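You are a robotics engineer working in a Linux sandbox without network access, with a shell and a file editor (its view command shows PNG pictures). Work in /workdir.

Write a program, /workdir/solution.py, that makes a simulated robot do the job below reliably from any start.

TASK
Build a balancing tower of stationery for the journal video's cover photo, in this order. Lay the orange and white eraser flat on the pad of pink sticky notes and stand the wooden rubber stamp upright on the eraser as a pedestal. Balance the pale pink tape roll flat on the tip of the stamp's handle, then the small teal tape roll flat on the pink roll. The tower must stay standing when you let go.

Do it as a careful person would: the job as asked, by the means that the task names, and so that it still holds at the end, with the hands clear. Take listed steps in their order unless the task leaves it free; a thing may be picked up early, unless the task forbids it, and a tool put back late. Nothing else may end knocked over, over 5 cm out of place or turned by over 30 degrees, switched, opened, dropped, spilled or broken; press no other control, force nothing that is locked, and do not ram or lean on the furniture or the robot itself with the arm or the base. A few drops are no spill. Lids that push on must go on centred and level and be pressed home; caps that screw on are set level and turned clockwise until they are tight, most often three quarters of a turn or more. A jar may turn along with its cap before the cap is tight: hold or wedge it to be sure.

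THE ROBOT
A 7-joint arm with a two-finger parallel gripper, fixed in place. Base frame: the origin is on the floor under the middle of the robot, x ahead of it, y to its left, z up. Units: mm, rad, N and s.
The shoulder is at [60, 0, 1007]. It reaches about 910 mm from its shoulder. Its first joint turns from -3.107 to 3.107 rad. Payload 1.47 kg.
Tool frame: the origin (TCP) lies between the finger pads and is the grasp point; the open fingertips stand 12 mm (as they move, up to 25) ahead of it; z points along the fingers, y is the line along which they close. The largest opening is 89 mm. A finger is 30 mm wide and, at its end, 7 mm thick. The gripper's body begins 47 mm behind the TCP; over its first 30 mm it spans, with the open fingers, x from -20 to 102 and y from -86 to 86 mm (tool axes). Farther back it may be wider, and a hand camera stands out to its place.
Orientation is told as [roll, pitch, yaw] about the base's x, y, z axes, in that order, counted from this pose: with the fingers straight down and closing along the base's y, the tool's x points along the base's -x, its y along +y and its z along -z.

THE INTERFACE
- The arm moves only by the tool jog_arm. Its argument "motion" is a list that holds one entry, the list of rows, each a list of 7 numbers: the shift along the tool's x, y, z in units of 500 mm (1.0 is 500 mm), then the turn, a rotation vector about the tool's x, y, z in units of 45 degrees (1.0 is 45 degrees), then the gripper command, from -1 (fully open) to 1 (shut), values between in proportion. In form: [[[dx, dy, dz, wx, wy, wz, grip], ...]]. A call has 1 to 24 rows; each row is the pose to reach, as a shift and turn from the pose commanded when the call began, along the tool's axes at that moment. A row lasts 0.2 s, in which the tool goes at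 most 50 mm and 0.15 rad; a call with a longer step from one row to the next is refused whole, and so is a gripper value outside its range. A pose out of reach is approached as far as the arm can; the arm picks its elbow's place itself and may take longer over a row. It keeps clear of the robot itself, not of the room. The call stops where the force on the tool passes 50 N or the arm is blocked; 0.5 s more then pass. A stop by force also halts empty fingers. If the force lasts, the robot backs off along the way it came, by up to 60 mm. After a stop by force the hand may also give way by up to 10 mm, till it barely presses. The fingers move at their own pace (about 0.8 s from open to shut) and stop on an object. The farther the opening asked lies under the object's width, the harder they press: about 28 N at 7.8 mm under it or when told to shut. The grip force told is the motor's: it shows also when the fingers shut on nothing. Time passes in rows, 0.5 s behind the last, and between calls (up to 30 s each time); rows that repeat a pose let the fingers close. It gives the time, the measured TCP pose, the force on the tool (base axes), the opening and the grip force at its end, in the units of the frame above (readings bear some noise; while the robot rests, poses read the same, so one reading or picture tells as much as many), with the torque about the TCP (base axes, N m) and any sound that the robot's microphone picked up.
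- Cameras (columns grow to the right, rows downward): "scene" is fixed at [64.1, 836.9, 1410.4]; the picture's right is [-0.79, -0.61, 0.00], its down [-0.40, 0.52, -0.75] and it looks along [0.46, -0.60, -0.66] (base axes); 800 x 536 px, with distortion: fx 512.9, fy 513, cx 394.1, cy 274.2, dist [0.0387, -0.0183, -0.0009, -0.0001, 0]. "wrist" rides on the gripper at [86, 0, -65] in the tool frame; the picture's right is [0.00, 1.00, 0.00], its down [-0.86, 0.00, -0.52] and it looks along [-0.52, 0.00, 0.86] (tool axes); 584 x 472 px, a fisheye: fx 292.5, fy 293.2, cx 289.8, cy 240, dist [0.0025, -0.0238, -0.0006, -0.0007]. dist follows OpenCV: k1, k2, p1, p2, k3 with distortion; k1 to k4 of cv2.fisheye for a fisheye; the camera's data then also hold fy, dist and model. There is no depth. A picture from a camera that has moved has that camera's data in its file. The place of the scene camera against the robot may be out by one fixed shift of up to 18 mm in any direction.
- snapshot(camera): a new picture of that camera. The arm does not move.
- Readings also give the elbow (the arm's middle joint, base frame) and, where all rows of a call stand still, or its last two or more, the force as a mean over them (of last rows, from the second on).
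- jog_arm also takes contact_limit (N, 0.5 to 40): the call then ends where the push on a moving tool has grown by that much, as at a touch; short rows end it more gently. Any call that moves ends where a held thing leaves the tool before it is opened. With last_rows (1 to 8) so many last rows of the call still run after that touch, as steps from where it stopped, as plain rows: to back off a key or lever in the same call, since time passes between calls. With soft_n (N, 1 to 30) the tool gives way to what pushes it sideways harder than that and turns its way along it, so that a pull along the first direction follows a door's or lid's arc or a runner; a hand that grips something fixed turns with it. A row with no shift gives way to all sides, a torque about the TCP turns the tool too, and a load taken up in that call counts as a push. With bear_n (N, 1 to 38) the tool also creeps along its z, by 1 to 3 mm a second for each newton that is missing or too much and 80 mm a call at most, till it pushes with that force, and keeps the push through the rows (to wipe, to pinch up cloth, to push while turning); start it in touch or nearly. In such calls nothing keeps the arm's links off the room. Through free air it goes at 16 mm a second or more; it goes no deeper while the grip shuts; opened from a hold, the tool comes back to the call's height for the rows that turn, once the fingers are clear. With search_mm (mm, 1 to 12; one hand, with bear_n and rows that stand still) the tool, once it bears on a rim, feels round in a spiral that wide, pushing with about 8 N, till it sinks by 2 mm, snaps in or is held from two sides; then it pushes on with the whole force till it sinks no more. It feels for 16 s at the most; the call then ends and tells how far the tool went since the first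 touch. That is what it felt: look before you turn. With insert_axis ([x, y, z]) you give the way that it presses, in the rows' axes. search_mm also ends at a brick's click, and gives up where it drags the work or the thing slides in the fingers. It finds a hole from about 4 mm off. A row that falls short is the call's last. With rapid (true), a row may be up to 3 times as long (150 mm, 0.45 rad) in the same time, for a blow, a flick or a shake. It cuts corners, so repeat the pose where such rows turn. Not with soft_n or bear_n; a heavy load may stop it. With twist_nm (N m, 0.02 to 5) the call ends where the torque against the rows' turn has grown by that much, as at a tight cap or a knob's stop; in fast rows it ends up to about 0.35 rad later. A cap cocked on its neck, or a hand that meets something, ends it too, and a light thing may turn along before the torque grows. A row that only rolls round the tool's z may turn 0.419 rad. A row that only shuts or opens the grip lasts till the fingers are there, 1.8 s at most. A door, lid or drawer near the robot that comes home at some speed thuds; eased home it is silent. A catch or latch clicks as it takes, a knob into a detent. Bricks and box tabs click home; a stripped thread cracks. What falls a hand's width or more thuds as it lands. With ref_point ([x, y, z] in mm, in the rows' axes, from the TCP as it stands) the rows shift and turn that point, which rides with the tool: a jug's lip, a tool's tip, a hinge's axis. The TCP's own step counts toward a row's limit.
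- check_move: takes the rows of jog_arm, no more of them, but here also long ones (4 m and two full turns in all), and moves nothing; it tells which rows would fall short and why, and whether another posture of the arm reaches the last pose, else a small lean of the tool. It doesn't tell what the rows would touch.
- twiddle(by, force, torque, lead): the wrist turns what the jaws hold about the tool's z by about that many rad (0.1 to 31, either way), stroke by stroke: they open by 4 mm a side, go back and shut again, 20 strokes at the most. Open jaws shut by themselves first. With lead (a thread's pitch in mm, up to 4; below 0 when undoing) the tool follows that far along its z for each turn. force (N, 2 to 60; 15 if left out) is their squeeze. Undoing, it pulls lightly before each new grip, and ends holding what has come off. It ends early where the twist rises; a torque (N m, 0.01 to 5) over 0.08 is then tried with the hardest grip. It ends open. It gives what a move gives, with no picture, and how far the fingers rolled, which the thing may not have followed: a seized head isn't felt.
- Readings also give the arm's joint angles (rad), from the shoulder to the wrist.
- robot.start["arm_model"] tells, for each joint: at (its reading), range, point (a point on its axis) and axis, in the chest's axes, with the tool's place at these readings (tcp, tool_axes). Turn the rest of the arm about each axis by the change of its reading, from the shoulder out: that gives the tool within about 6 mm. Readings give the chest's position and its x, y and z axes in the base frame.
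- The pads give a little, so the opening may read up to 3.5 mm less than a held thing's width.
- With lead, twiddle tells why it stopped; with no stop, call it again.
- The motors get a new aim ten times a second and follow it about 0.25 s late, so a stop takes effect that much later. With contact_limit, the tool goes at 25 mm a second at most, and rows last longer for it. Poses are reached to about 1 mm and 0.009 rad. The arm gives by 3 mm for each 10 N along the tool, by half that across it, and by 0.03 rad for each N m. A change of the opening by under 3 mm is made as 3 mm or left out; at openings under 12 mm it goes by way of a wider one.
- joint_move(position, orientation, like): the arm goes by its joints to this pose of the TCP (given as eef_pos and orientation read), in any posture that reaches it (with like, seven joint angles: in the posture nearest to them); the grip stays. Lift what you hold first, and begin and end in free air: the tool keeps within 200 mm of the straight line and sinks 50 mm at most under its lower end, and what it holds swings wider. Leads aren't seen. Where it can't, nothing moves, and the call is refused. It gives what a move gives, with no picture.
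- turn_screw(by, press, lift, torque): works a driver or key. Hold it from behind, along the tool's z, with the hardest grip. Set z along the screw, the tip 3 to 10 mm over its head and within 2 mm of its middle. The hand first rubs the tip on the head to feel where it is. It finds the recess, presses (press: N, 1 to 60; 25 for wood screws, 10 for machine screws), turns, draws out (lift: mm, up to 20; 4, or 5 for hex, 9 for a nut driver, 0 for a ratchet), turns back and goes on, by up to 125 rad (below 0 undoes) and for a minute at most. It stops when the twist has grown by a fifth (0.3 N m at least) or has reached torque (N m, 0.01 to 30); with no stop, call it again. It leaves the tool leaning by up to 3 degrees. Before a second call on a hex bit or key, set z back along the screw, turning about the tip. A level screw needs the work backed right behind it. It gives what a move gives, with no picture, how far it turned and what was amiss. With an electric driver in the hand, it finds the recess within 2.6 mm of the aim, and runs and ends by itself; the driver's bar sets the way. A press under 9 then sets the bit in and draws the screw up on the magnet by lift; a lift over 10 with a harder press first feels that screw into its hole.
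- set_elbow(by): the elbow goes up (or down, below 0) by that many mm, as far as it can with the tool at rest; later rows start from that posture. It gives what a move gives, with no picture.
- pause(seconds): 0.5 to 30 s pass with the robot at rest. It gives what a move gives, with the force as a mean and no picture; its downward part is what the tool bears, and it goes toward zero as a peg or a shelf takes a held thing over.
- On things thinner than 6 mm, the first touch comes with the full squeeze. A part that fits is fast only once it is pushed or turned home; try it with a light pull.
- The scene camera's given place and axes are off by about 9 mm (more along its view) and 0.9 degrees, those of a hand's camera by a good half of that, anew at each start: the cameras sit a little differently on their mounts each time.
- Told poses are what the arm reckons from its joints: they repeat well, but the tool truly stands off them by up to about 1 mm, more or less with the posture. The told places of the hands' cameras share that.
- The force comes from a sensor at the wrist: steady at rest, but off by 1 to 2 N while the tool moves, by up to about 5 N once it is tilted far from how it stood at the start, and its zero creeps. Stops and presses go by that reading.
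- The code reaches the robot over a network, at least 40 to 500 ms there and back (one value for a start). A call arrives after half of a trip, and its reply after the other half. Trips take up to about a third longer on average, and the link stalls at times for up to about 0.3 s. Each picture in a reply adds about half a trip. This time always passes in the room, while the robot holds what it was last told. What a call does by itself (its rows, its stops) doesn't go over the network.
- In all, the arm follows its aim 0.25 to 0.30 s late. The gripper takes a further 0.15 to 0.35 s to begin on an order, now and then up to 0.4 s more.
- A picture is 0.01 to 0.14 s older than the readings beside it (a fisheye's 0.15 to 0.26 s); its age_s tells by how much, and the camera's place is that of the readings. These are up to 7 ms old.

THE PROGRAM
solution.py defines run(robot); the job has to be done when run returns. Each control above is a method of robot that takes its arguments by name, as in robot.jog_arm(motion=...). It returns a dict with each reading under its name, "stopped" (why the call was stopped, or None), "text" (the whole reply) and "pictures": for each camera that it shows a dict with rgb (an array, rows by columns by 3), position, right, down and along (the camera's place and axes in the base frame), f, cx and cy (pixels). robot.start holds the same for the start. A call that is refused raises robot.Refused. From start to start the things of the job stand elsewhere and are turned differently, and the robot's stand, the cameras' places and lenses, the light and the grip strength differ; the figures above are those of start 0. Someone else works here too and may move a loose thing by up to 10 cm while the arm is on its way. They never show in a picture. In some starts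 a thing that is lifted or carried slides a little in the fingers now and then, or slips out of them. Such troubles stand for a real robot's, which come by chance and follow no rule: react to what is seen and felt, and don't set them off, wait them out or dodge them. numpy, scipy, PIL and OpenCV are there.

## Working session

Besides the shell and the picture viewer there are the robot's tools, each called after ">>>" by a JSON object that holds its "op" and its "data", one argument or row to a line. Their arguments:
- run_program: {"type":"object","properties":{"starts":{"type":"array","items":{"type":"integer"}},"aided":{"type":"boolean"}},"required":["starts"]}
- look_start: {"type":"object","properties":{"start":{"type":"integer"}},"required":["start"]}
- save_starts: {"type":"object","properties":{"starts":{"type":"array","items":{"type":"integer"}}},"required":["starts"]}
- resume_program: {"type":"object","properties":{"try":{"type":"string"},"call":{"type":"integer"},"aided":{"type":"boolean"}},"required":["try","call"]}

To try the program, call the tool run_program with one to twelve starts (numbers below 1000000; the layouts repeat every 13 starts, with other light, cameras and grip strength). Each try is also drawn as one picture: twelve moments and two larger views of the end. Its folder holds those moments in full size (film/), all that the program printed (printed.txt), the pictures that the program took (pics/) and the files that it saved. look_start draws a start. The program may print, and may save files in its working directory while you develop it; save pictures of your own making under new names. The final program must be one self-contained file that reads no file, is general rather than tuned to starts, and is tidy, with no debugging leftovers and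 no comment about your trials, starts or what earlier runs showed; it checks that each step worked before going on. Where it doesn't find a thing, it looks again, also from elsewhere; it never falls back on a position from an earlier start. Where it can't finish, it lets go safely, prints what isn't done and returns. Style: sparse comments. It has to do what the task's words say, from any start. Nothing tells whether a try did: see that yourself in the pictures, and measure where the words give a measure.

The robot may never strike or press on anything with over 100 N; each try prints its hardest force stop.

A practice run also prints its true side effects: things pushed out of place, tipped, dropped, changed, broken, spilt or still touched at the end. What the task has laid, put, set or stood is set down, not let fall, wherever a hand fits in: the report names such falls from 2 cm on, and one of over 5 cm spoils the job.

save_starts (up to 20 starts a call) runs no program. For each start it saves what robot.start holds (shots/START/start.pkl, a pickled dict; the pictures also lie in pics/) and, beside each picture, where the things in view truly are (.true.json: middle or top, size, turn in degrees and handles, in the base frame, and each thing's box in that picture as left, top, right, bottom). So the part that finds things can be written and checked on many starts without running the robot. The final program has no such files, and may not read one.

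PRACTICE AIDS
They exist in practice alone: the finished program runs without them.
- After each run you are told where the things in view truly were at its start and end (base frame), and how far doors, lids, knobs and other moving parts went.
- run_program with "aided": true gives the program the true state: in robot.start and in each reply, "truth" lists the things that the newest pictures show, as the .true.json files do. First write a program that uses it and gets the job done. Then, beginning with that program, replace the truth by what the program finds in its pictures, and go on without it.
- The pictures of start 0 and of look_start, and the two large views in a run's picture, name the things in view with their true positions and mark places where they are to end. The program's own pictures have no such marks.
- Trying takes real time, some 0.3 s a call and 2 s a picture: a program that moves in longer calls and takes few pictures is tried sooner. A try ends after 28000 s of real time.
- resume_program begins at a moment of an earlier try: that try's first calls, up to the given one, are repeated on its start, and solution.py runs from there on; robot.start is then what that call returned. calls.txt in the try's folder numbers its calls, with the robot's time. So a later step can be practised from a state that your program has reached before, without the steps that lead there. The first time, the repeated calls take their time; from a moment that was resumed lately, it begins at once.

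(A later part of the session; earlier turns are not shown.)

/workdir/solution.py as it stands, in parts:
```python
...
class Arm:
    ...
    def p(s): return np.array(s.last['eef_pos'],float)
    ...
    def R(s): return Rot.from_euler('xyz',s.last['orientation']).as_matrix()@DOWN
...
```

View /workdir/v/s.png

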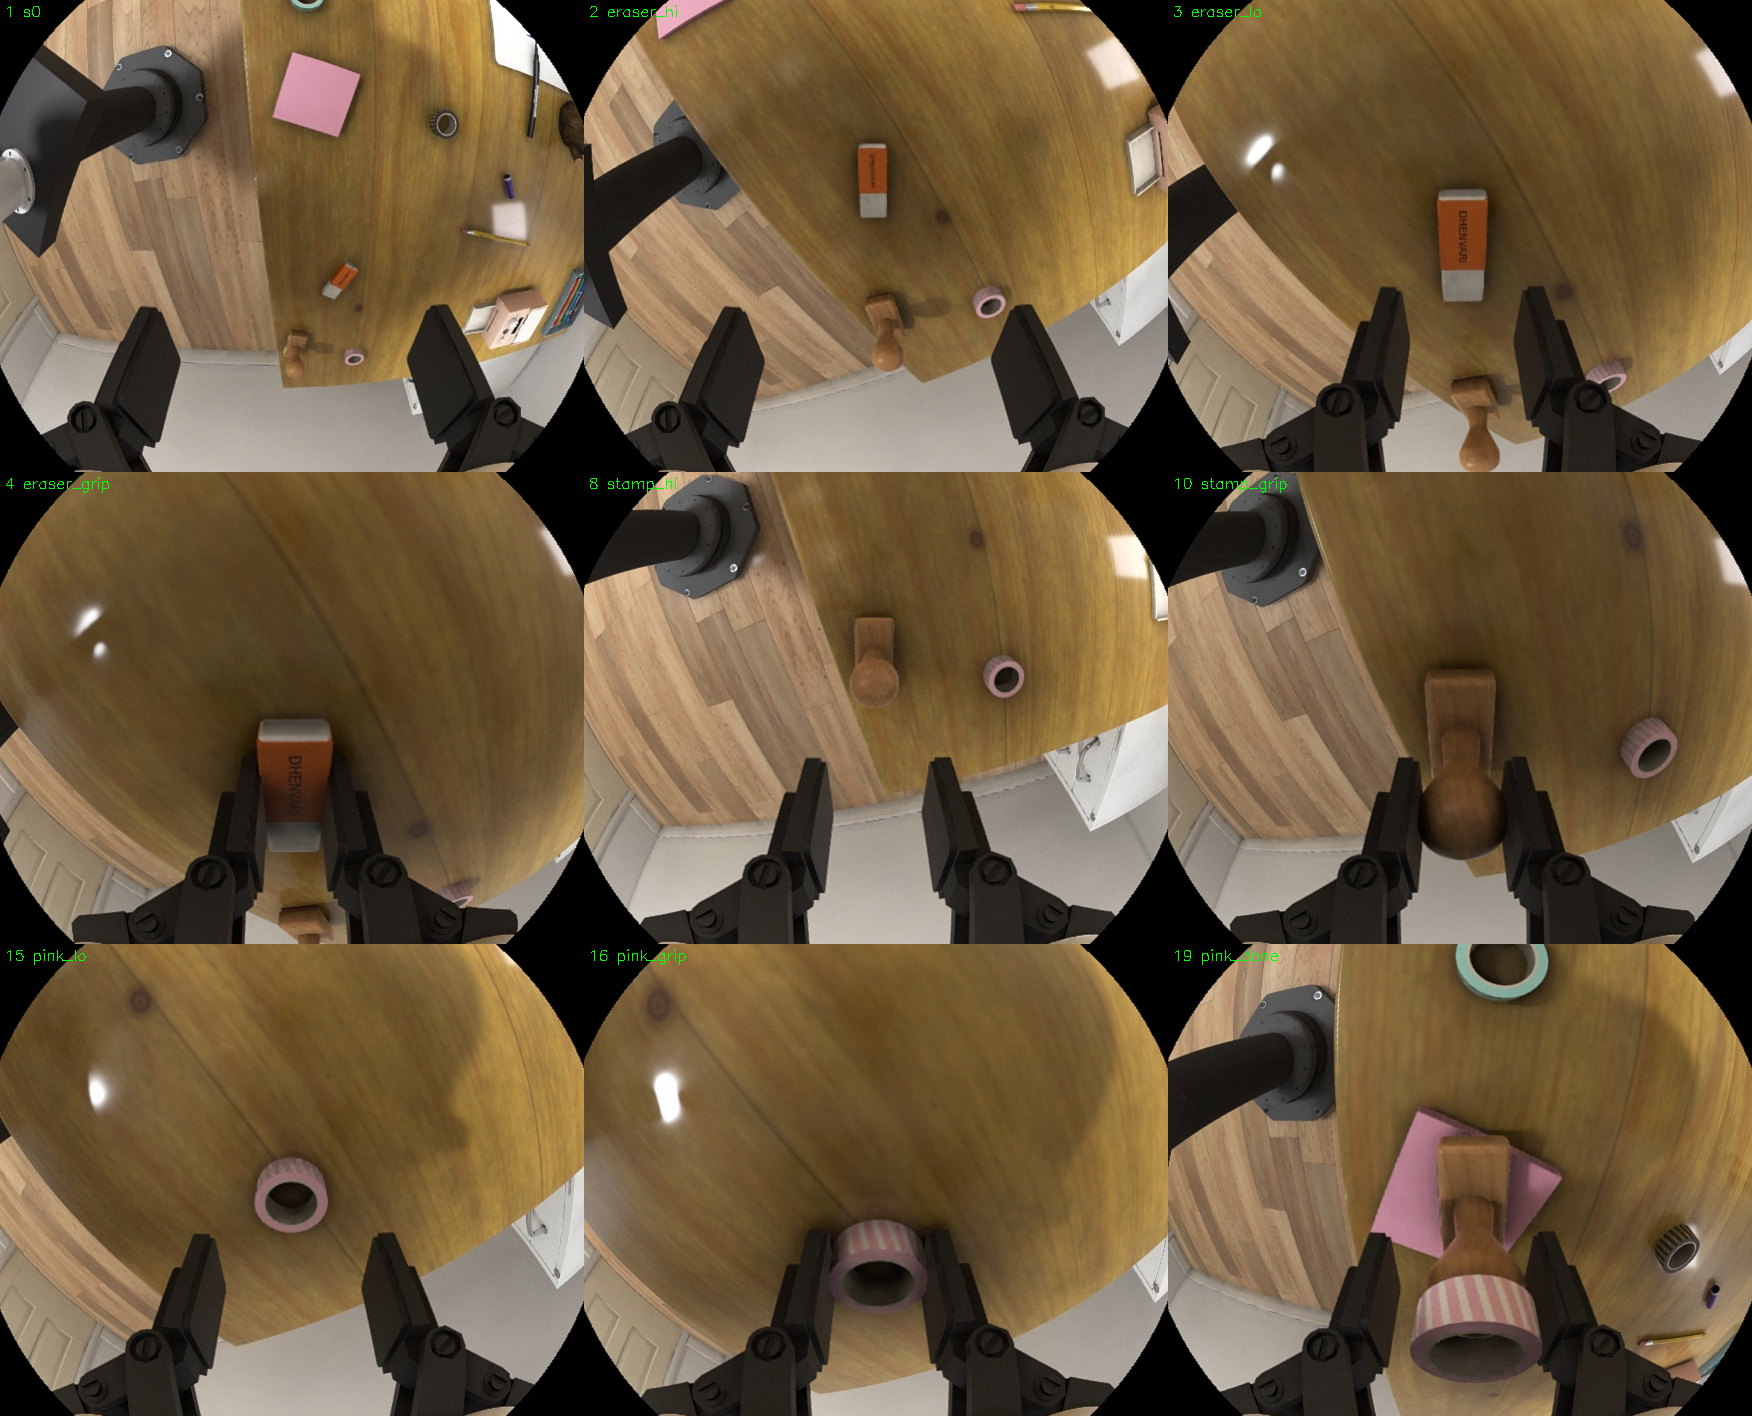

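```bash
cd /workdir; mkdir -p src; cat > src/head.py <<'E'
"""Stack eraser, stamp, pink roll and teal roll on the pad of sticky notes."""
from collections import namedtuple

import cv2
import numpy as np
from scipy import ndimage, optimize
from scipy.spatial.transform import Rotation

UP = np.array([0.0, 0.0, 1.0])
DOWN = np.diag([-1.0, 1.0, -1.0])
FULL_OPEN = 89.0
deg = np.radians


class Trouble(Exception):
    """A step went wrong and has to be begun anew."""


class Slipped(Trouble):
    """The held thing has left the fingers."""


# ---------------------------------------------------------------- geometry

def turn(vector):
    return cv2.Rodrigues(np.array(vector, float))[0]


def rotvec(matrix):
    return Rotation.from_matrix(matrix).as_rotvec()


def wrap(angle):
    return (angle + np.pi) % (2 * np.pi) - np.pi


def unit(v):
    return v / np.maximum(np.linalg.norm(v, axis=-1, keepdims=True), 1e-9)


def heading(v):
    return np.arctan2(v[1], v[0])


def level(angle):
    return np.array([np.cos(angle), np.sin(angle), 0.0])


def apart(a, b):
    return float(np.hypot(a[0] - b[0], a[1] - b[1]))


class Pose:
    def __init__(self, p=(0, 0, 0), R=None):
        self.p = np.array(p, float)
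        self.R = np.eye(3) if R is None else R

    def __matmul__(self, other):
        return Pose(self.p + self.R @ other.p, self.R @ other.R)

    def __call__(self, points):
        return np.asarray(points, float) @ self.R.T + self.p

    def inverse(self):
        return Pose(-self.R.T @ self.p, self.R.T)

    def shifted(self, shift):
        return Pose(self.p + shift, self.R)

    @property
    def tilt(self):
        return float(np.arccos(np.clip(abs(self.R[2, 2]), 0, 1)))


def tool_pose(reply):
    return Pose(reply["eef_pos"], Rotation.from_euler("xyz", reply["orientation"]).as_matrix() @ DOWN)


def split(R):
    """A tool orientation as a lean (level rotation vector) and a yaw."""
    axis = np.cross(-UP, R[:, 2])
    lean = unit(axis) * np.arctan2(np.linalg.norm(axis), -R[2, 2])
    return lean, heading(-(turn(-lean) @ R)[:, 0])


def join(lean, yaw):
    return turn(lean) @ turn(UP * yaw) @ DOWN


E
cat > src/arm.py <<'E'
# ---------------------------------------------------------------- the arm

class Arm:
    """Moves the tool. Its twist is its yaw against the bearing from the shoulder, 0 at mid-range of the wrist."""

    def __init__(self, robot):
        self.robot = robot
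        self.reply = robot.start
        self.aim = tool_pose(self.reply)
        self.opening = FULL_OPEN
        self.held_width = None
        model = robot.start["arm_model"]
        joint, axis = np.array(model["point"]), np.array(model["axis"])[6]
        self.shoulder = joint[0] + robot.start["chest position"]
        self.stretch = np.linalg.norm(joint[3] - joint[0]) + np.linalg.norm(joint[5] - joint[3])
        hand = np.array(model["tcp"]) - joint[5]
        self.hand_length = hand @ axis
        self.hand_offset = np.linalg.norm(hand - self.hand_length * axis)
        self.twist = self.twist_of(self.aim)

    @property
    def pose(self):
        return tool_pose(self.reply)

    def bearing(self, p):
        return heading(p - self.shoulder)

    def twist_of(self, pose):
        return wrap(split(pose.R)[1] - self.bearing(pose.p) + np.pi)

    def upright(self, p, twist, pitch=0.0):
        return Pose(p, join(np.zeros(3), self.bearing(p) + twist - np.pi) @ turn([0, pitch, 0]))

    def slack(self, pose):
        """How far the arm is from full stretch at this pose."""
        way = pose.p - self.hand_length * pose.R[:, 2] - self.shoulder
        along = way @ pose.R[:, 2]
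        across = np.linalg.norm(way - along * pose.R[:, 2]) - self.hand_offset
        return self.stretch - np.hypot(along, across)

    def within_reach(self, pose):
        """The pose, leaning outward as much as it takes to reach it."""
        step = turn(np.cross(-UP, level(self.bearing(pose.p))) * deg(1))
        for _ in range(45):
            if self.slack(pose) > 12:
                break
            pose = Pose(pose.p, step @ pose.R)
        return pose

    def between(self, a, b, shares, twist=None):
        """Poses on the straight way from a to b that never wind the wrist past its stop."""
        twist = self.twist_of(a) if twist is None else twist
        (lean_a, yaw_a), (lean_b, yaw_b) = split(a.R), split(b.R)
        swing = wrap(self.bearing(b.p) - self.bearing(a.p))
        spin = wrap(yaw_b - yaw_a)
        if abs(twist + spin - swing) > deg(195):
            spin = self.twist_of(b) - twist + swing
        poses = [Pose(a.p + s * (b.p - a.p), join(lean_a + s * (lean_b - lean_a), yaw_a + s * spin)) for s in shares]
        return poses, twist + spin - swing, np.hypot(spin, np.linalg.norm(lean_b - lean_a))

    def send(self, poses, **options):
        back = self.aim.inverse()
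        grip = float(np.clip(1 - 2 * self.opening / FULL_OPEN, -1, 1))
        steps = [back @ pose for pose in poses]
        rows = [(s.p / 500).tolist() + (rotvec(s.R) / deg(45)).tolist() + [grip] for s in steps]
        self.reply = self.robot.jog_arm(motion=[rows], **options)
        self.aim = self.pose if self.reply["stopped"] else poses[-1]
        for pose in poses + [self.aim]:
            self.twist += wrap(self.twist_of(pose) - self.twist)
        if self.held_width and self.reply["width"] < self.held_width - 4:
            self.held_width = None
            raise Slipped("it slipped out of the fingers")
        return self.reply["stopped"]

    def move(self, goal, speed=200.0, rest=0, **options):
        """Goes there with an eased start and end; gives the reason if it was stopped."""
        angle = self.between(self.aim, goal, [], self.twist)[2]
        rows = max(np.linalg.norm(goal.p - self.aim.p) / (0.2 * speed), angle / 0.13)
        pace = np.ones(max(1, int(np.ceil(rows))))
        if speed > 30:
            pace = np.convolve(pace, np.ones(3))
        poses = self.between(self.aim, goal, np.cumsum(pace) / pace.sum(), self.twist)[0] + [goal] * rest
        for first in range(0, len(poses), 22):
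            stopped = self.send(poses[first:first + 22], **options)
            if stopped:
                return stopped
        return None

    def go(self, goal, speed=200.0, rest=0, **options):
        stopped = self.move(goal, speed, rest, **options)
        if stopped:
            raise Trouble(stopped)

    def fingers(self, opening, rows=1):
        self.opening = min(opening, FULL_OPEN)
        self.send([self.aim] * rows)

    def unfold(self, pose):
        """Goes to the pose with the elbow up and the wrist unwound."""
        angles = Rotation.from_matrix(pose.R @ DOWN).as_euler("xyz")
        like = [self.bearing(pose.p), 0.1, 0, 1.8, 0, 1.2, -self.twist_of(pose)]
        self.reply = self.robot.joint_move(position=pose.p.tolist(), orientation=angles.tolist(),
                                           like=[float(q) for q in like])
        self.aim = self.pose
        self.twist = self.twist_of(self.aim)


E
cat > src/aided.py <<'E'
import pickle
def run(robot):
    a=Arm(robot); log=[]; K={}
    def upd(T,first=False):
        w=[t for t in T if t['name']=='washi tape roll']
        for t in T:
            for n,k in(('eraser','eraser'),('sticky notes','pad'),('rubber stamp','stamp')):
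                if t['name']==n: K[k]=t
        w=[t for t in w if not(t['yaw']==-45 and t['centre'][2]<760)]
        if first: K['pink'],K['teal']=w[:2]; return
        if len(w)>=2: K['pink'],K['teal']=w[:2]
        elif w:
            if cur[0] in('pink','teal') and apart(w[0]['centre'],a.pose.p)<110: K[cur[0]]=w[0]
    cur=[None]
    def say(tag):
        l=a.reply; print(tag,l['clock'],l['eef_pos'],'e',np.round(a.pose.p-a.aim.p,1),np.round(rotvec(a.pose.R@a.aim.R.T),3),'F',l['force'],'w',l['width'],l['gripper_force'],l['stopped'],'q',l['joint angles'])
    def snap(tag,cam='wrist'):
        r=robot.snapshot(camera=cam); upd(r['truth'])
        log.append(dict(tag=tag,cam=cam,pic=dict(r['pictures'][cam]),truth=r['truth'],K=dict(K),state={k:v for k,v in a.reply.items() if k not in('pictures','truth')}))
        say(tag)
    upd(robot.start['truth'],True)
    C=lambda k:np.array(K[k]['centre'],float)
    b=np.mean([a.bearing(C(k)) for k in K])
    def at(db,r,z): p=a.shoulder+r*level(b+deg(db)); p[2]=z; return p
    Z=lambda p,z:np.array([p[0],p[1],z])
    try:
        a.go(Pose(Z(a.aim.p,1030),a.aim.R))
        a.unfold(a.upright(at(0,520,1010),deg(160))); say('unfold')
        for db,r,z,tw,pi in((0,560,970,160,0),(0,560,970,90,0),(-22,560,970,90,30),(6,560,970,90,30),(0,560,970,0,0),(0,560,970,-90,0),(-6,560,970,-90,30),(22,560,970,-90,30)):
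            a.go(a.within_reach(a.upright(at(db,r,z),deg(tw),deg(pi))),rest=2); snap('survey')
        for name,on,w,gz,top in(('eraser','pad',22,777,760),('stamp','eraser',32,824,772),('pink','stamp',35,778,842.5),('teal','pink',35,778,857.5)):
          cur[0]=name
          for attempt in range(4):
            try:
                def tw_for(k):
                    t=wrap(deg(K[k]['yaw'])-a.bearing(C(k))+np.pi)
                    o=[t,wrap(t+np.pi)]
                    if name=='eraser' and apart(C('stamp'),C(k))<150:
                        return min(o,key=lambda t:a.upright(C(k),t).R[:,0]@(C('stamp')-C(k)))
                    return min(o,key=abs)
                c=C(name); far=apart(c,a.shoulder)>700
                tw=tw_for(name) if name in('eraser','stamp') else 0. if far else deg(60)
                if name in('pink','teal') and apart(c,C('pad'))<170: tw=np.clip(wrap(heading(C('pad')-c)-a.bearing(c)+np.pi),-2.8,2.8)
                G=a.within_reach(a.upright(Z(c,gz),tw))
                a.go(a.within_reach(Pose(Z(c-70*G.R[:,0],905),G.R)),rest=2); snap(name+'_nadir')
                a.go(a.within_reach(Pose(Z(c,905),G.R)),rest=2); snap(name+'_hi')
                if K[name]['tilt']>10 and K[name]['tilt']<170 or C(name)[2]<740: print('TIPPED',K[name]); return
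                if apart(c,C(name))>2: continue
                a.fingers(w+22)
                a.go(a.within_reach(G.shifted(UP*45)),rest=2); snap(name+'_lo')
                if apart(c,C(name))>2: a.go(a.within_reach(Pose(Z(c,905),G.R))); continue
                a.go(G,speed=25,contact_limit=5); say('down')
                a.fingers(w-8,3); snap(name+'_grip'); a.held_width=a.reply['width']
                inhand=a.pose.inverse()@Pose(Z(c,750),turn(UP*deg(K[name]['yaw'])))
                zc=870 if name!='stamp' else 900
                if name in('pink','teal'): zc=top+28+45
                a.go(a.within_reach(Pose(Z(c,zc),G.R)),speed=100)
                def place():
                    ys=[deg(K['eraser']['yaw'])+k*np.pi for k in(0,1)] if name=='stamp' else deg(np.arange(0,360,15))
                    return min([Pose(Z(C(on),top),turn(UP*y))@inhand.inverse() for y in ys],key=lambda P:abs(a.twist_of(P)-0.8*tw))
                P=place()
                a.go(a.within_reach(Pose(Z(P.p,zc),P.R)),speed=150)
                a.go(a.within_reach(P.shifted(UP*45)),rest=2); snap(name+'_hover')
                P=place()
                a.go(P.shifted(UP*10),speed=60,rest=2); snap(name+'_near')
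                a.move(P.shifted(UP*-4),speed=3,contact_limit=1.5); say('contact')
                a.send([a.aim]*2); snap(name+'_touch')
                a.held_width=None
                a.fingers(w+16); say('rel')
                a.go(a.within_reach(a.aim.shifted(UP*55)),speed=60,rest=2); snap(name+'_done')
                print('   ',[(k,t['centre'],t['tilt'],t['foot_top_z']) for k,t in K.items() if apart(t['centre'],C('pad'))<40])
                a.go(a.within_reach(Pose(Z(a.aim.p,max(905,a.aim.p[2])),a.aim.R)))
                a.go(a.within_reach(a.upright(a.aim.p,a.twist-np.sign(a.twist)*deg(90))),rest=2); snap(name+'_done2')
                break
            except Slipped:
                say('SLIP'); a.go(a.within_reach(Pose(Z(a.aim.p,950),a.aim.R)),rest=4); snap(name+'_slip'); snap(name+'_slip','scene')
        snap('end','scene')
    except Trouble as e: print('TROUBLE',e)
    finally:
        pickle.dump(log,open('log.pkl','wb'))
E
cat src/head.py src/arm.py src/aided.py > solution.py
```

```text
(no output)
```

>>> {"op": "run_program", "data": {
  "starts": [0,7],
  "aided": true
}}

```text
start 0: the program ran to its end; ended at 221 s after 119 calls; force stops 0; side effects: none; picture: runs/003_start0/film.png
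truly, at the start (base frame, mm): eraser middle [660.0, 369.0, 756.0], turned -94.0 degrees; sticky notes middle [544.0, 489.0, 755.0], turned 131.0 degrees; rubber stamp middle [749.0, 237.0, 789.0], turned -150.0 degrees; washi tape roll middle [742.0, 38.0, 757.0], turned 79.0 degrees; washi tape roll middle [364.0, 650.0, 757.0], turned 79.0 degrees
truly, at the end (base frame, mm): eraser middle [543.0, 488.0, 766.0], turned -90.0 degrees; sticky notes middle [544.0, 489.0, 755.0], turned 131.0 degrees; rubber stamp middle [544.0, 488.0, 811.0], turned -90.0 degrees; washi tape roll middle [544.0, 488.0, 850.0], turned 104.0 degrees; washi tape roll middle [544.0, 487.0, 865.0], turned 60.0 degrees; washi tape roll middle [445.0, 573.0, 757.0], turned -45.0 degrees; purple pen cap middle [681.0, 523.0, 755.0], turned 77.0 degrees; magenta gel pen cap middle [675.0, 680.0, 885.0], turned 112.0 degrees; purple-ink brush pen middle [591.0, 651.0, 761.0], turned 44.0 degrees; black fineliner cap middle [699.0, 671.0, 879.0], turned 109.0 degrees; pink highlighter cap middle [665.0, 714.0, 866.0], turned 122.0 degrees; blue fineliner cap middle [724.0, 680.0, 879.0], turned 127.0 degrees; magenta gel pen middle [681.0, 687.0, 827.0], turned 112.0 degrees; pencil middle [749.0, 467.0, 754.0], turned 33.0 degrees; black fineliner middle [700.0, 680.0, 824.0], turned 109.0 degrees; pink highlighter middle [673.0, 713.0, 818.0], turned 122.0 degrees
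truly, parts that move: thermal printer design dial turns from -45 (shut) to 45 (open) degrees: -0 at the start, -0 to -0 on the way, -0 at the end; print key slides from 0 (shut) to 2 (open) mm: -0 at the start, -0 to -0 on the way, -0 at the end; thermal printer power switch slides from 0 (shut) to 10 (open) mm: 0 at the start, 0 to 0 on the way, 0 at the end; october page turns from 0 (shut) to 178 (open) degrees: -0 at the start, -0 to -0 on the way, -0 at the end; thermal printer lid turns from 0 (shut) to 105 (open) degrees: -0 at the start, -0 to -0 on the way, -0 at the end; blank page turns from 0 (shut) to 178 (open) degrees: -0 at the start, -0 to -0 on the way, -0 at the end; tracker page fold turns from 0 (shut) to 60 (open) degrees: 0 at the start, 0 to 0 on the way, 0 at the end; tracker page turns from 0 (shut) to 124 (open) degrees: -0.3 at the start, -0.3 to -0.3 on the way, -0.3 at the end
nadir 178.2 [334.8, 586.3, 904.5] e [ 0.4 -0.3 -0.5] [ 0.001 -0.004 -0.003] F [0.0, 0.3, 0.7] w 50.4 0.1 None q [1.124, 0.639, 0.012, 1.333, -0.012, 1.133, 0.009]
teal_hi 180.7 [363.2, 649.5, 905.0] e [-0.8 -0.5  0. ] [-0.001 -0.002 -0.002] F [-0.1, -0.1, 0.9] w 50.4 0.0 None q [1.127, 0.949, 0.017, 0.817, -0.017, 1.288, 0.01]
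teal_lo 185.0 [364.1, 649.5, 822.9] e [ 0.1 -0.5 -0.1] [ 0.003  0.001 -0.002] F [0.1, -0.1, 0.8] w 56.4 0.0 None q [1.122, 1.072, 0.024, 0.819, -0.021, 1.213, 0.009]
down 188.2 [364.6, 650.0, 778.4] e [0.6 0.  0.4] [ 0.004  0.    -0.003] F [-0.1, 0.2, 0.8] w 56.4 0.1 None q [1.121, 1.126, 0.026, 0.85, -0.024, 1.127, 0.009]
teal_grip 190.3 [364.5, 649.7, 778.1] e [ 0.5 -0.3  0.1] [ 0.003  0.001 -0.003] F [-0.1, 0.2, 0.7] w 34.4 21.8 None q [1.121, 1.126, 0.026, 0.852, -0.024, 1.127, 0.009]
teal_hover 198.9 [544.0, 486.9, 930.5] e [-0.4 -0.7 -0.1] [-0.003 -0.003  0.001] F [-0.1, 0.4, 0.7] w 34.4 21.3 None q [0.808, 0.822, -0.038, 0.955, 0.028, 1.328, -0.024]
teal_near 201.8 [544.2, 486.5, 895.6] e [-0.2 -1.1  0. ] [-0.003 -0.003  0.001] F [-0.1, 0.4, 0.9] w 34.4 21.8 None q [0.834, 0.829, -0.082, 1.045, 0.063, 1.234, -0.042]
contact 207.5 [543.7, 487.3, 885.8] e [0. 0. 0.] [0. 0. 0.] F [-0.3, 0.4, 1.6] w 34.4 22.4 stopped in row 21: the force on the tool changed by as much as was asked; the commanded pose now lies on the row's line, as far along as the tool got q [0.834, 0.834, -0.08, 1.061, 0.063, 1.211, -0.04]
teal_touch 208.8 [543.8, 487.4, 885.8] e [0.1 0.1 0. ] [0. 0. 0.] F [-0.4, 0.4, 1.1] w 34.4 21.9 None q [0.834, 0.834, -0.08, 1.061, 0.063, 1.21, -0.04]
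rel 210.8 [543.8, 487.3, 885.8] e [0.1 0.  0. ] [0. 0. 0.] F [0.0, 0.4, 0.8] w 50.4 0.1 None q [0.834, 0.834, -0.08, 1.061, 0.063, 1.21, -0.04]
teal_done 213.5 [544.3, 487.1, 940.9] e [ 0.6 -0.2  0.1] [0. 0. 0.] F [0.0, 0.4, 0.9] w 50.4 0.0 None q [0.826, 0.827, -0.075, 0.918, 0.056, 1.361, -0.037]
    [('eraser', [543.0, 488.0, 766.0], 0, [760.0, 772.0]), ('pad', [544.0, 489.0, 755.0], 0, [750.0, 760.0]), ('stamp', [544.0, 488.0, 811.0], 0, [772.0, 850.0]), ('pink', [544.0, 488.0, 850.0], 0, [843.0, 858.0]), ('teal', [544.0, 487.0, 865.0], 0, [858.0, 873.0])]
teal_done2 219.8 [544.7, 487.0, 941.1] e [ 1.  -0.3  0.3] [0.003 0.004 0.001] F [-0.1, 0.2, 1.0] w 50.4 0.0 None q [0.908, 0.915, -0.29, 0.777, 0.236, 1.473, 1.473]
end 219.8 [544.7, 487.0, 941.1] e [ 1.  -0.3  0.3] [0.003 0.004 0.001] F [-0.1, 0.2, 1.0] w 50.4 0.0 None q [0.908, 0.915, -0.29, 0.777, 0.236, 1.473, 1.473]

start 7: the program ran to its end; ended at 95 s after 62 calls; force stops 0; side effects: stamp tipped; picture: runs/003_start7/film.png
truly, at the start (base frame, mm): eraser middle [527.0, 14.0, 756.0], turned -149.0 degrees; sticky notes middle [441.0, 316.0, 755.0], turned 62.0 degrees; rubber stamp middle [622.0, 52.0, 789.0], turned -113.0 degrees; washi tape roll middle [705.0, 52.0, 757.0], turned -127.0 degrees; washi tape roll middle [98.0, 405.0, 757.0], turned 51.0 degrees; washi tape roll middle [340.0, 395.0, 757.0], turned -45.0 degrees; magenta gel pen cap middle [534.0, 539.0, 885.0], turned 112.0 degrees; black fineliner cap middle [558.0, 529.0, 879.0], turned 109.0 degrees; purple pen cap middle [539.0, 381.0, 755.0], turned 77.0 degrees; purple-ink brush pen middle [450.0, 509.0, 761.0], turned 44.0 degrees; pink highlighter cap middle [523.0, 573.0, 866.0], turned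 122.0 degrees; blue fineliner cap middle [583.0, 538.0, 879.0], turned 127.0 degrees; magenta gel pen middle [540.0, 546.0, 827.0], turned 112.0 degrees; grey fineliner cap middle [535.0, 602.0, 879.0], turned -145.0 degrees; black fineliner middle [558.0, 538.0, 824.0], turned 109.0 degrees; pencil middle [608.0, 326.0, 754.0], turned 33.0 degrees
truly, at the end (base frame, mm): eraser middle [441.0, 317.0, 766.0], turned -75.0 degrees; sticky notes middle [441.0, 316.0, 755.0], turned 62.0 degrees; rubber stamp middle [573.0, 301.0, 766.0], turned 62.0 degrees; washi tape roll middle [705.0, 52.0, 757.0], turned -127.0 degrees; washi tape roll middle [98.0, 405.0, 757.0], turned 51.0 degrees; pencil middle [605.0, 330.0, 754.0], turned 38.0 degrees; purple pen cap middle [539.0, 381.0, 755.0], turned 77.0 degrees; thermal printer design dial middle [764.0, 267.0, 807.0], turned to -0.0 degrees (shut -45.0, open 45.0); black fineliner cap middle [558.0, 529.0, 879.0], turned 109.0 degrees; blue fineliner cap middle [583.0, 538.0, 879.0], turned 127.0 degrees; print key middle [783.0, 246.0, 802.0], slid to -0.0 (shut 0.0, open 2.0); thermal printer power switch middle [795.0, 231.0, 805.0], slid to 0.0 (shut 0.0, open 10.0); black fineliner middle [558.0, 538.0, 824.0], turned 109.0 degrees; blue fineliner middle [577.0, 545.0, 824.0], turned 127.0 degrees; magenta gel pen middle [540.0, 546.0, 827.0], turned 112.0 degrees; thermal printer middle [793.0, 256.0, 778.0], turned -45.0 degrees
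truly, parts that move: thermal printer design dial turns from -45 (shut) to 45 (open) degrees: -0 at the start, -0 to -0 on the way, -0 at the end; print key slides from 0 (shut) to 2 (open) mm: -0 at the start, -0 to -0 on the way, -0 at the end; thermal printer power switch slides from 0 (shut) to 10 (open) mm: 0 at the start, 0 to 0 on the way, 0 at the end; thermal printer lid turns from 0 (shut) to 105 (open) degrees: -0 at the start, -0 to -0 on the way, -0 at the end; october page turns from 0 (shut) to 178 (open) degrees: -0 at the start, -0 to -0 on the way, -0 at the end
65, 0.665, 1.819]
rel 61.2 [441.1, 315.7, 786.9] e [0. 0. 0.] [0. 0. 0.] F [0.2, -0.1, 0.5] w 37.9 0.0 None q [1.103, 0.398, -0.419, 2.131, 0.265, 0.665, 1.819]
eraser_done 63.7 [441.7, 315.6, 841.9] e [ 0.6 -0.1  0. ] [0. 0. 0.] F [0.0, -0.1, 0.4] w 37.9 0.0 None q [1.129, 0.279, -0.457, 2.107, 0.178, 0.794, 1.88]
    [('eraser', [441.0, 317.0, 766.0], 0, [760.0, 772.0]), ('pad', [441.0, 316.0, 755.0], 0, [750.0, 760.0])]
eraser_done2 69.2 [441.0, 315.9, 904.8] e [-0.1  0.2 -0.2] [ 0.     0.    -0.001] F [0.1, -0.4, 0.6] w 37.9 0.0 None q [0.984, 0.157, -0.304, 2.042, 0.058, 0.949, 0.398]
stamp_nadir 72.8 [596.1, -11.8, 906.0] e [1.5 0.6 1. ] [-0.002 -0.004  0.005] F [0.3, -0.3, 0.6] w 37.9 0.0 None q [0.463, 0.318, -0.536, 1.869, 0.188, 1.004, -1.328]
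stamp_hi 74.8 [623.0, 53.0, 905.6] e [1.  1.  0.6] [-0.002 -0.004  0.005] F [0.3, 0.3, 0.4] w 37.9 0.0 None q [0.503, 0.41, -0.476, 1.733, 0.209, 1.047, -1.22]
stamp_lo 77.8 [623.3, 52.2, 870.0] e [1.3 0.2 1. ] [-0.002 -0.004  0.005] F [0.0, -0.1, 0.7] w 54.0 0.1 None q [0.52, 0.463, -0.494, 1.775, 0.257, 0.967, -1.251]
down 80.4 [623.2, 52.3, 824.3] e [1.2 0.3 0.3] [-0.001 -0.002  0.005] F [-0.1, 0.1, 1.0] w 54.0 0.1 None q [0.494, 0.531, -0.457, 1.812, 0.295, 0.866, -1.276]
stamp_grip 82.7 [623.4, 52.3, 824.6] e [1.4 0.3 0.6] [-0.002 -0.004  0.005] F [-0.2, 0.2, 0.9] w 31.2 17.0 None q [0.494, 0.531, -0.457, 1.812, 0.295, 0.866, -1.276]
SLIP 87.5 [468.4, 278.9, 899.4] e [0. 0. 0.] [0. 0. 0.] F [-0.1, -0.1, 0.5] w 23.7 0.1 stopped in row 11: the held thing left the tool; the commanded pose is now the measured one q [0.819, 0.155, -0.225, 2.059, 0.033, 0.923, -1.168]
stamp_slip 89.7 [468.4, 278.8, 950.3] e [ 0.  -0.1  0.3] [ 0.002  0.    -0.002] F [0.0, 0.0, -0.2] w 23.7 0.0 None q [0.813, 0.094, -0.218, 1.981, 0.016, 1.061, -1.157]
stamp_slip 89.7 [468.4, 278.8, 950.3] e [ 0.  -0.1  0.3] [ 0.002  0.    -0.002] F [0.0, 0.0, -0.2] w 23.7 0.0 None q [0.813, 0.094, -0.218, 1.981, 0.016, 1.061, -1.157]
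stamp_nadir 92.6 [539.8, 238.7, 905.1] e [-0.3 -0.5  0.1] [-0.003 -0.001 -0.002] F [0.1, 0.3, 0.4] w 23.7 0.0 None q [0.737, 0.291, -0.302, 1.869, 0.099, 0.997, -0.688]
stamp_hi 94.6 [572.5, 301.5, 904.8] e [-0.5  0.5 -0.2] [-0.003 -0.001 -0.002] F [0.3, 0.0, 0.4] w 23.7 0.2 None q [0.738, 0.485, -0.257, 1.587, 0.131, 1.089, -0.63]
TIPPED {'name': 'rubber stamp', 'centre': [573.0, 301.0, 766.0], 'size': [62.0, 32.0, 78.0], 'yaw': 62.0, 'tilt': 89, 'foot_top_z': [749.0, 782.0], 'handles': [[593.0, 291.0, 766.0]]}
```

```bash
cd /workdir; grep -E "^(unfold|survey|contact)" runs/003_start0/printed.txt | sed 's/the force on the tool.*got//' | cut -c1-200; sed -i 's/^import pickle$/import pickle,builtins\ndef print(*a): builtins.print(*a,file=open("trace.txt","a"))/' src/aided.py; cat src/head.py src/arm.py src/aided.py > solution.py
```

```text
unfold 4.0 [497.4, 281.5, 1009.8] e [0. 0. 0.] [0. 0. 0.] F [0.1, -0.2, 0.2] w 88.8 0.0 None q [0.567, 0.147, 0.005, 1.74, -0.003, 1.257, -2.793]
survey 6.2 [530.6, 304.4, 970.1] e [-0.2  1.   0.1] [-0.002 -0.002  0.002] F [-0.3, -0.3, 0.0] w 88.8 0.1 None q [0.565, 0.302, 0.01, 1.646, -0.005, 1.194, -2.789]
survey 10.3 [530.5, 304.3, 970.2] e [-0.3  0.9  0.2] [-0.001  0.002 -0.002] F [-0.1, -0.2, 0.2] w 88.8 0.0 None q [0.658, 0.305, -0.098, 1.642, 0.031, 1.197, -1.588]
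survey 13.8 [609.6, 105.3, 969.8] e [-0.6  0.3 -0.2] [ 0.004 -0.001  0.001] F [-0.4, 0.2, 0.4] w 88.8 0.1 None q [0.159, 0.374, -0.208, 1.607, 0.604, 1.347, -1.993]
survey 17.5 [496.4, 351.7, 970.3] e [-0.1  0.8  0.3] [ 0.003  0.002 -0.001] F [-0.3, -0.4, 0.8] w 88.8 0.1 None q [0.485, 0.367, -0.01, 1.609, 0.538, 1.319, -1.948]
survey 22.5 [530.6, 303.7, 970.2] e [-0.2  0.3  0.2] [ 0.002 -0.003  0.   ] F [-0.1, -0.1, 0.3] w 88.8 0.1 None q [0.838, 0.312, -0.309, 1.649, 0.099, 1.192, -0.065]
survey 27.5 [530.4, 303.6, 970.2] e [-0.4  0.2  0.2] [-0.001 -0.003  0.002] F [-0.2, -0.2, 0.1] w 88.8 0.1 None q [0.97, 0.33, -0.466, 1.648, 0.155, 1.199, 1.468]
survey 30.7 [559.9, 252.7, 969.9] e [-0.   0.2 -0.1] [ 0.005 -0.001  0.   ] F [-0.2, 0.0, 0.0] w 88.8 0.1 None q [1.183, 0.428, -0.635, 1.63, -0.284, 1.234, 1.792]
survey 34.3 [383.1, 458.2, 971.3] e [0.2 0.6 1.3] [-0.     0.002 -0.005] F [0.1, -0.1, 0.1] w 88.8 0.0 None q [1.485, 0.393, -0.401, 1.614, -0.382, 1.271, 1.855]
contact 68.3 [543.3, 489.2, 787.6] e [0. 0. 0.] [0. 0. 0.] F [-0.1, 0.2, 0.7] w 22.1 27.9 stopped in row 21:  q [0.803, 0.974, -0.021, 1.091, 0.017, 1.07, -0.787]
contact 113.7 [543.0, 487.5, 845.1] e [0. 0. 0.] [0. 0. 0.] F [0.0, 0.1, 1.0] w 31.2 17.2 stopped in row 21:  q [0.756, 0.827, 0.031, 1.201, 0.031, 1.044, -0.806]
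contact 161.7 [544.0, 489.1, 869.5] e [0. 0. 0.] [0. 0. 0.] F [-0.1, 0.5, 1.4] w 34.8 21.8 stopped in row 20:  q [0.775, 0.909, 0.024, 0.967, -0.014, 1.271, -0.763]
contact 207.5 [543.7, 487.3, 885.8] e [0. 0. 0.] [0. 0. 0.] F [-0.3, 0.4, 1.6] w 34.4 22.4 stopped in row 21:  q [0.834, 0.834, -0.08, 1.061, 0.063, 1.211, -0.04]
```

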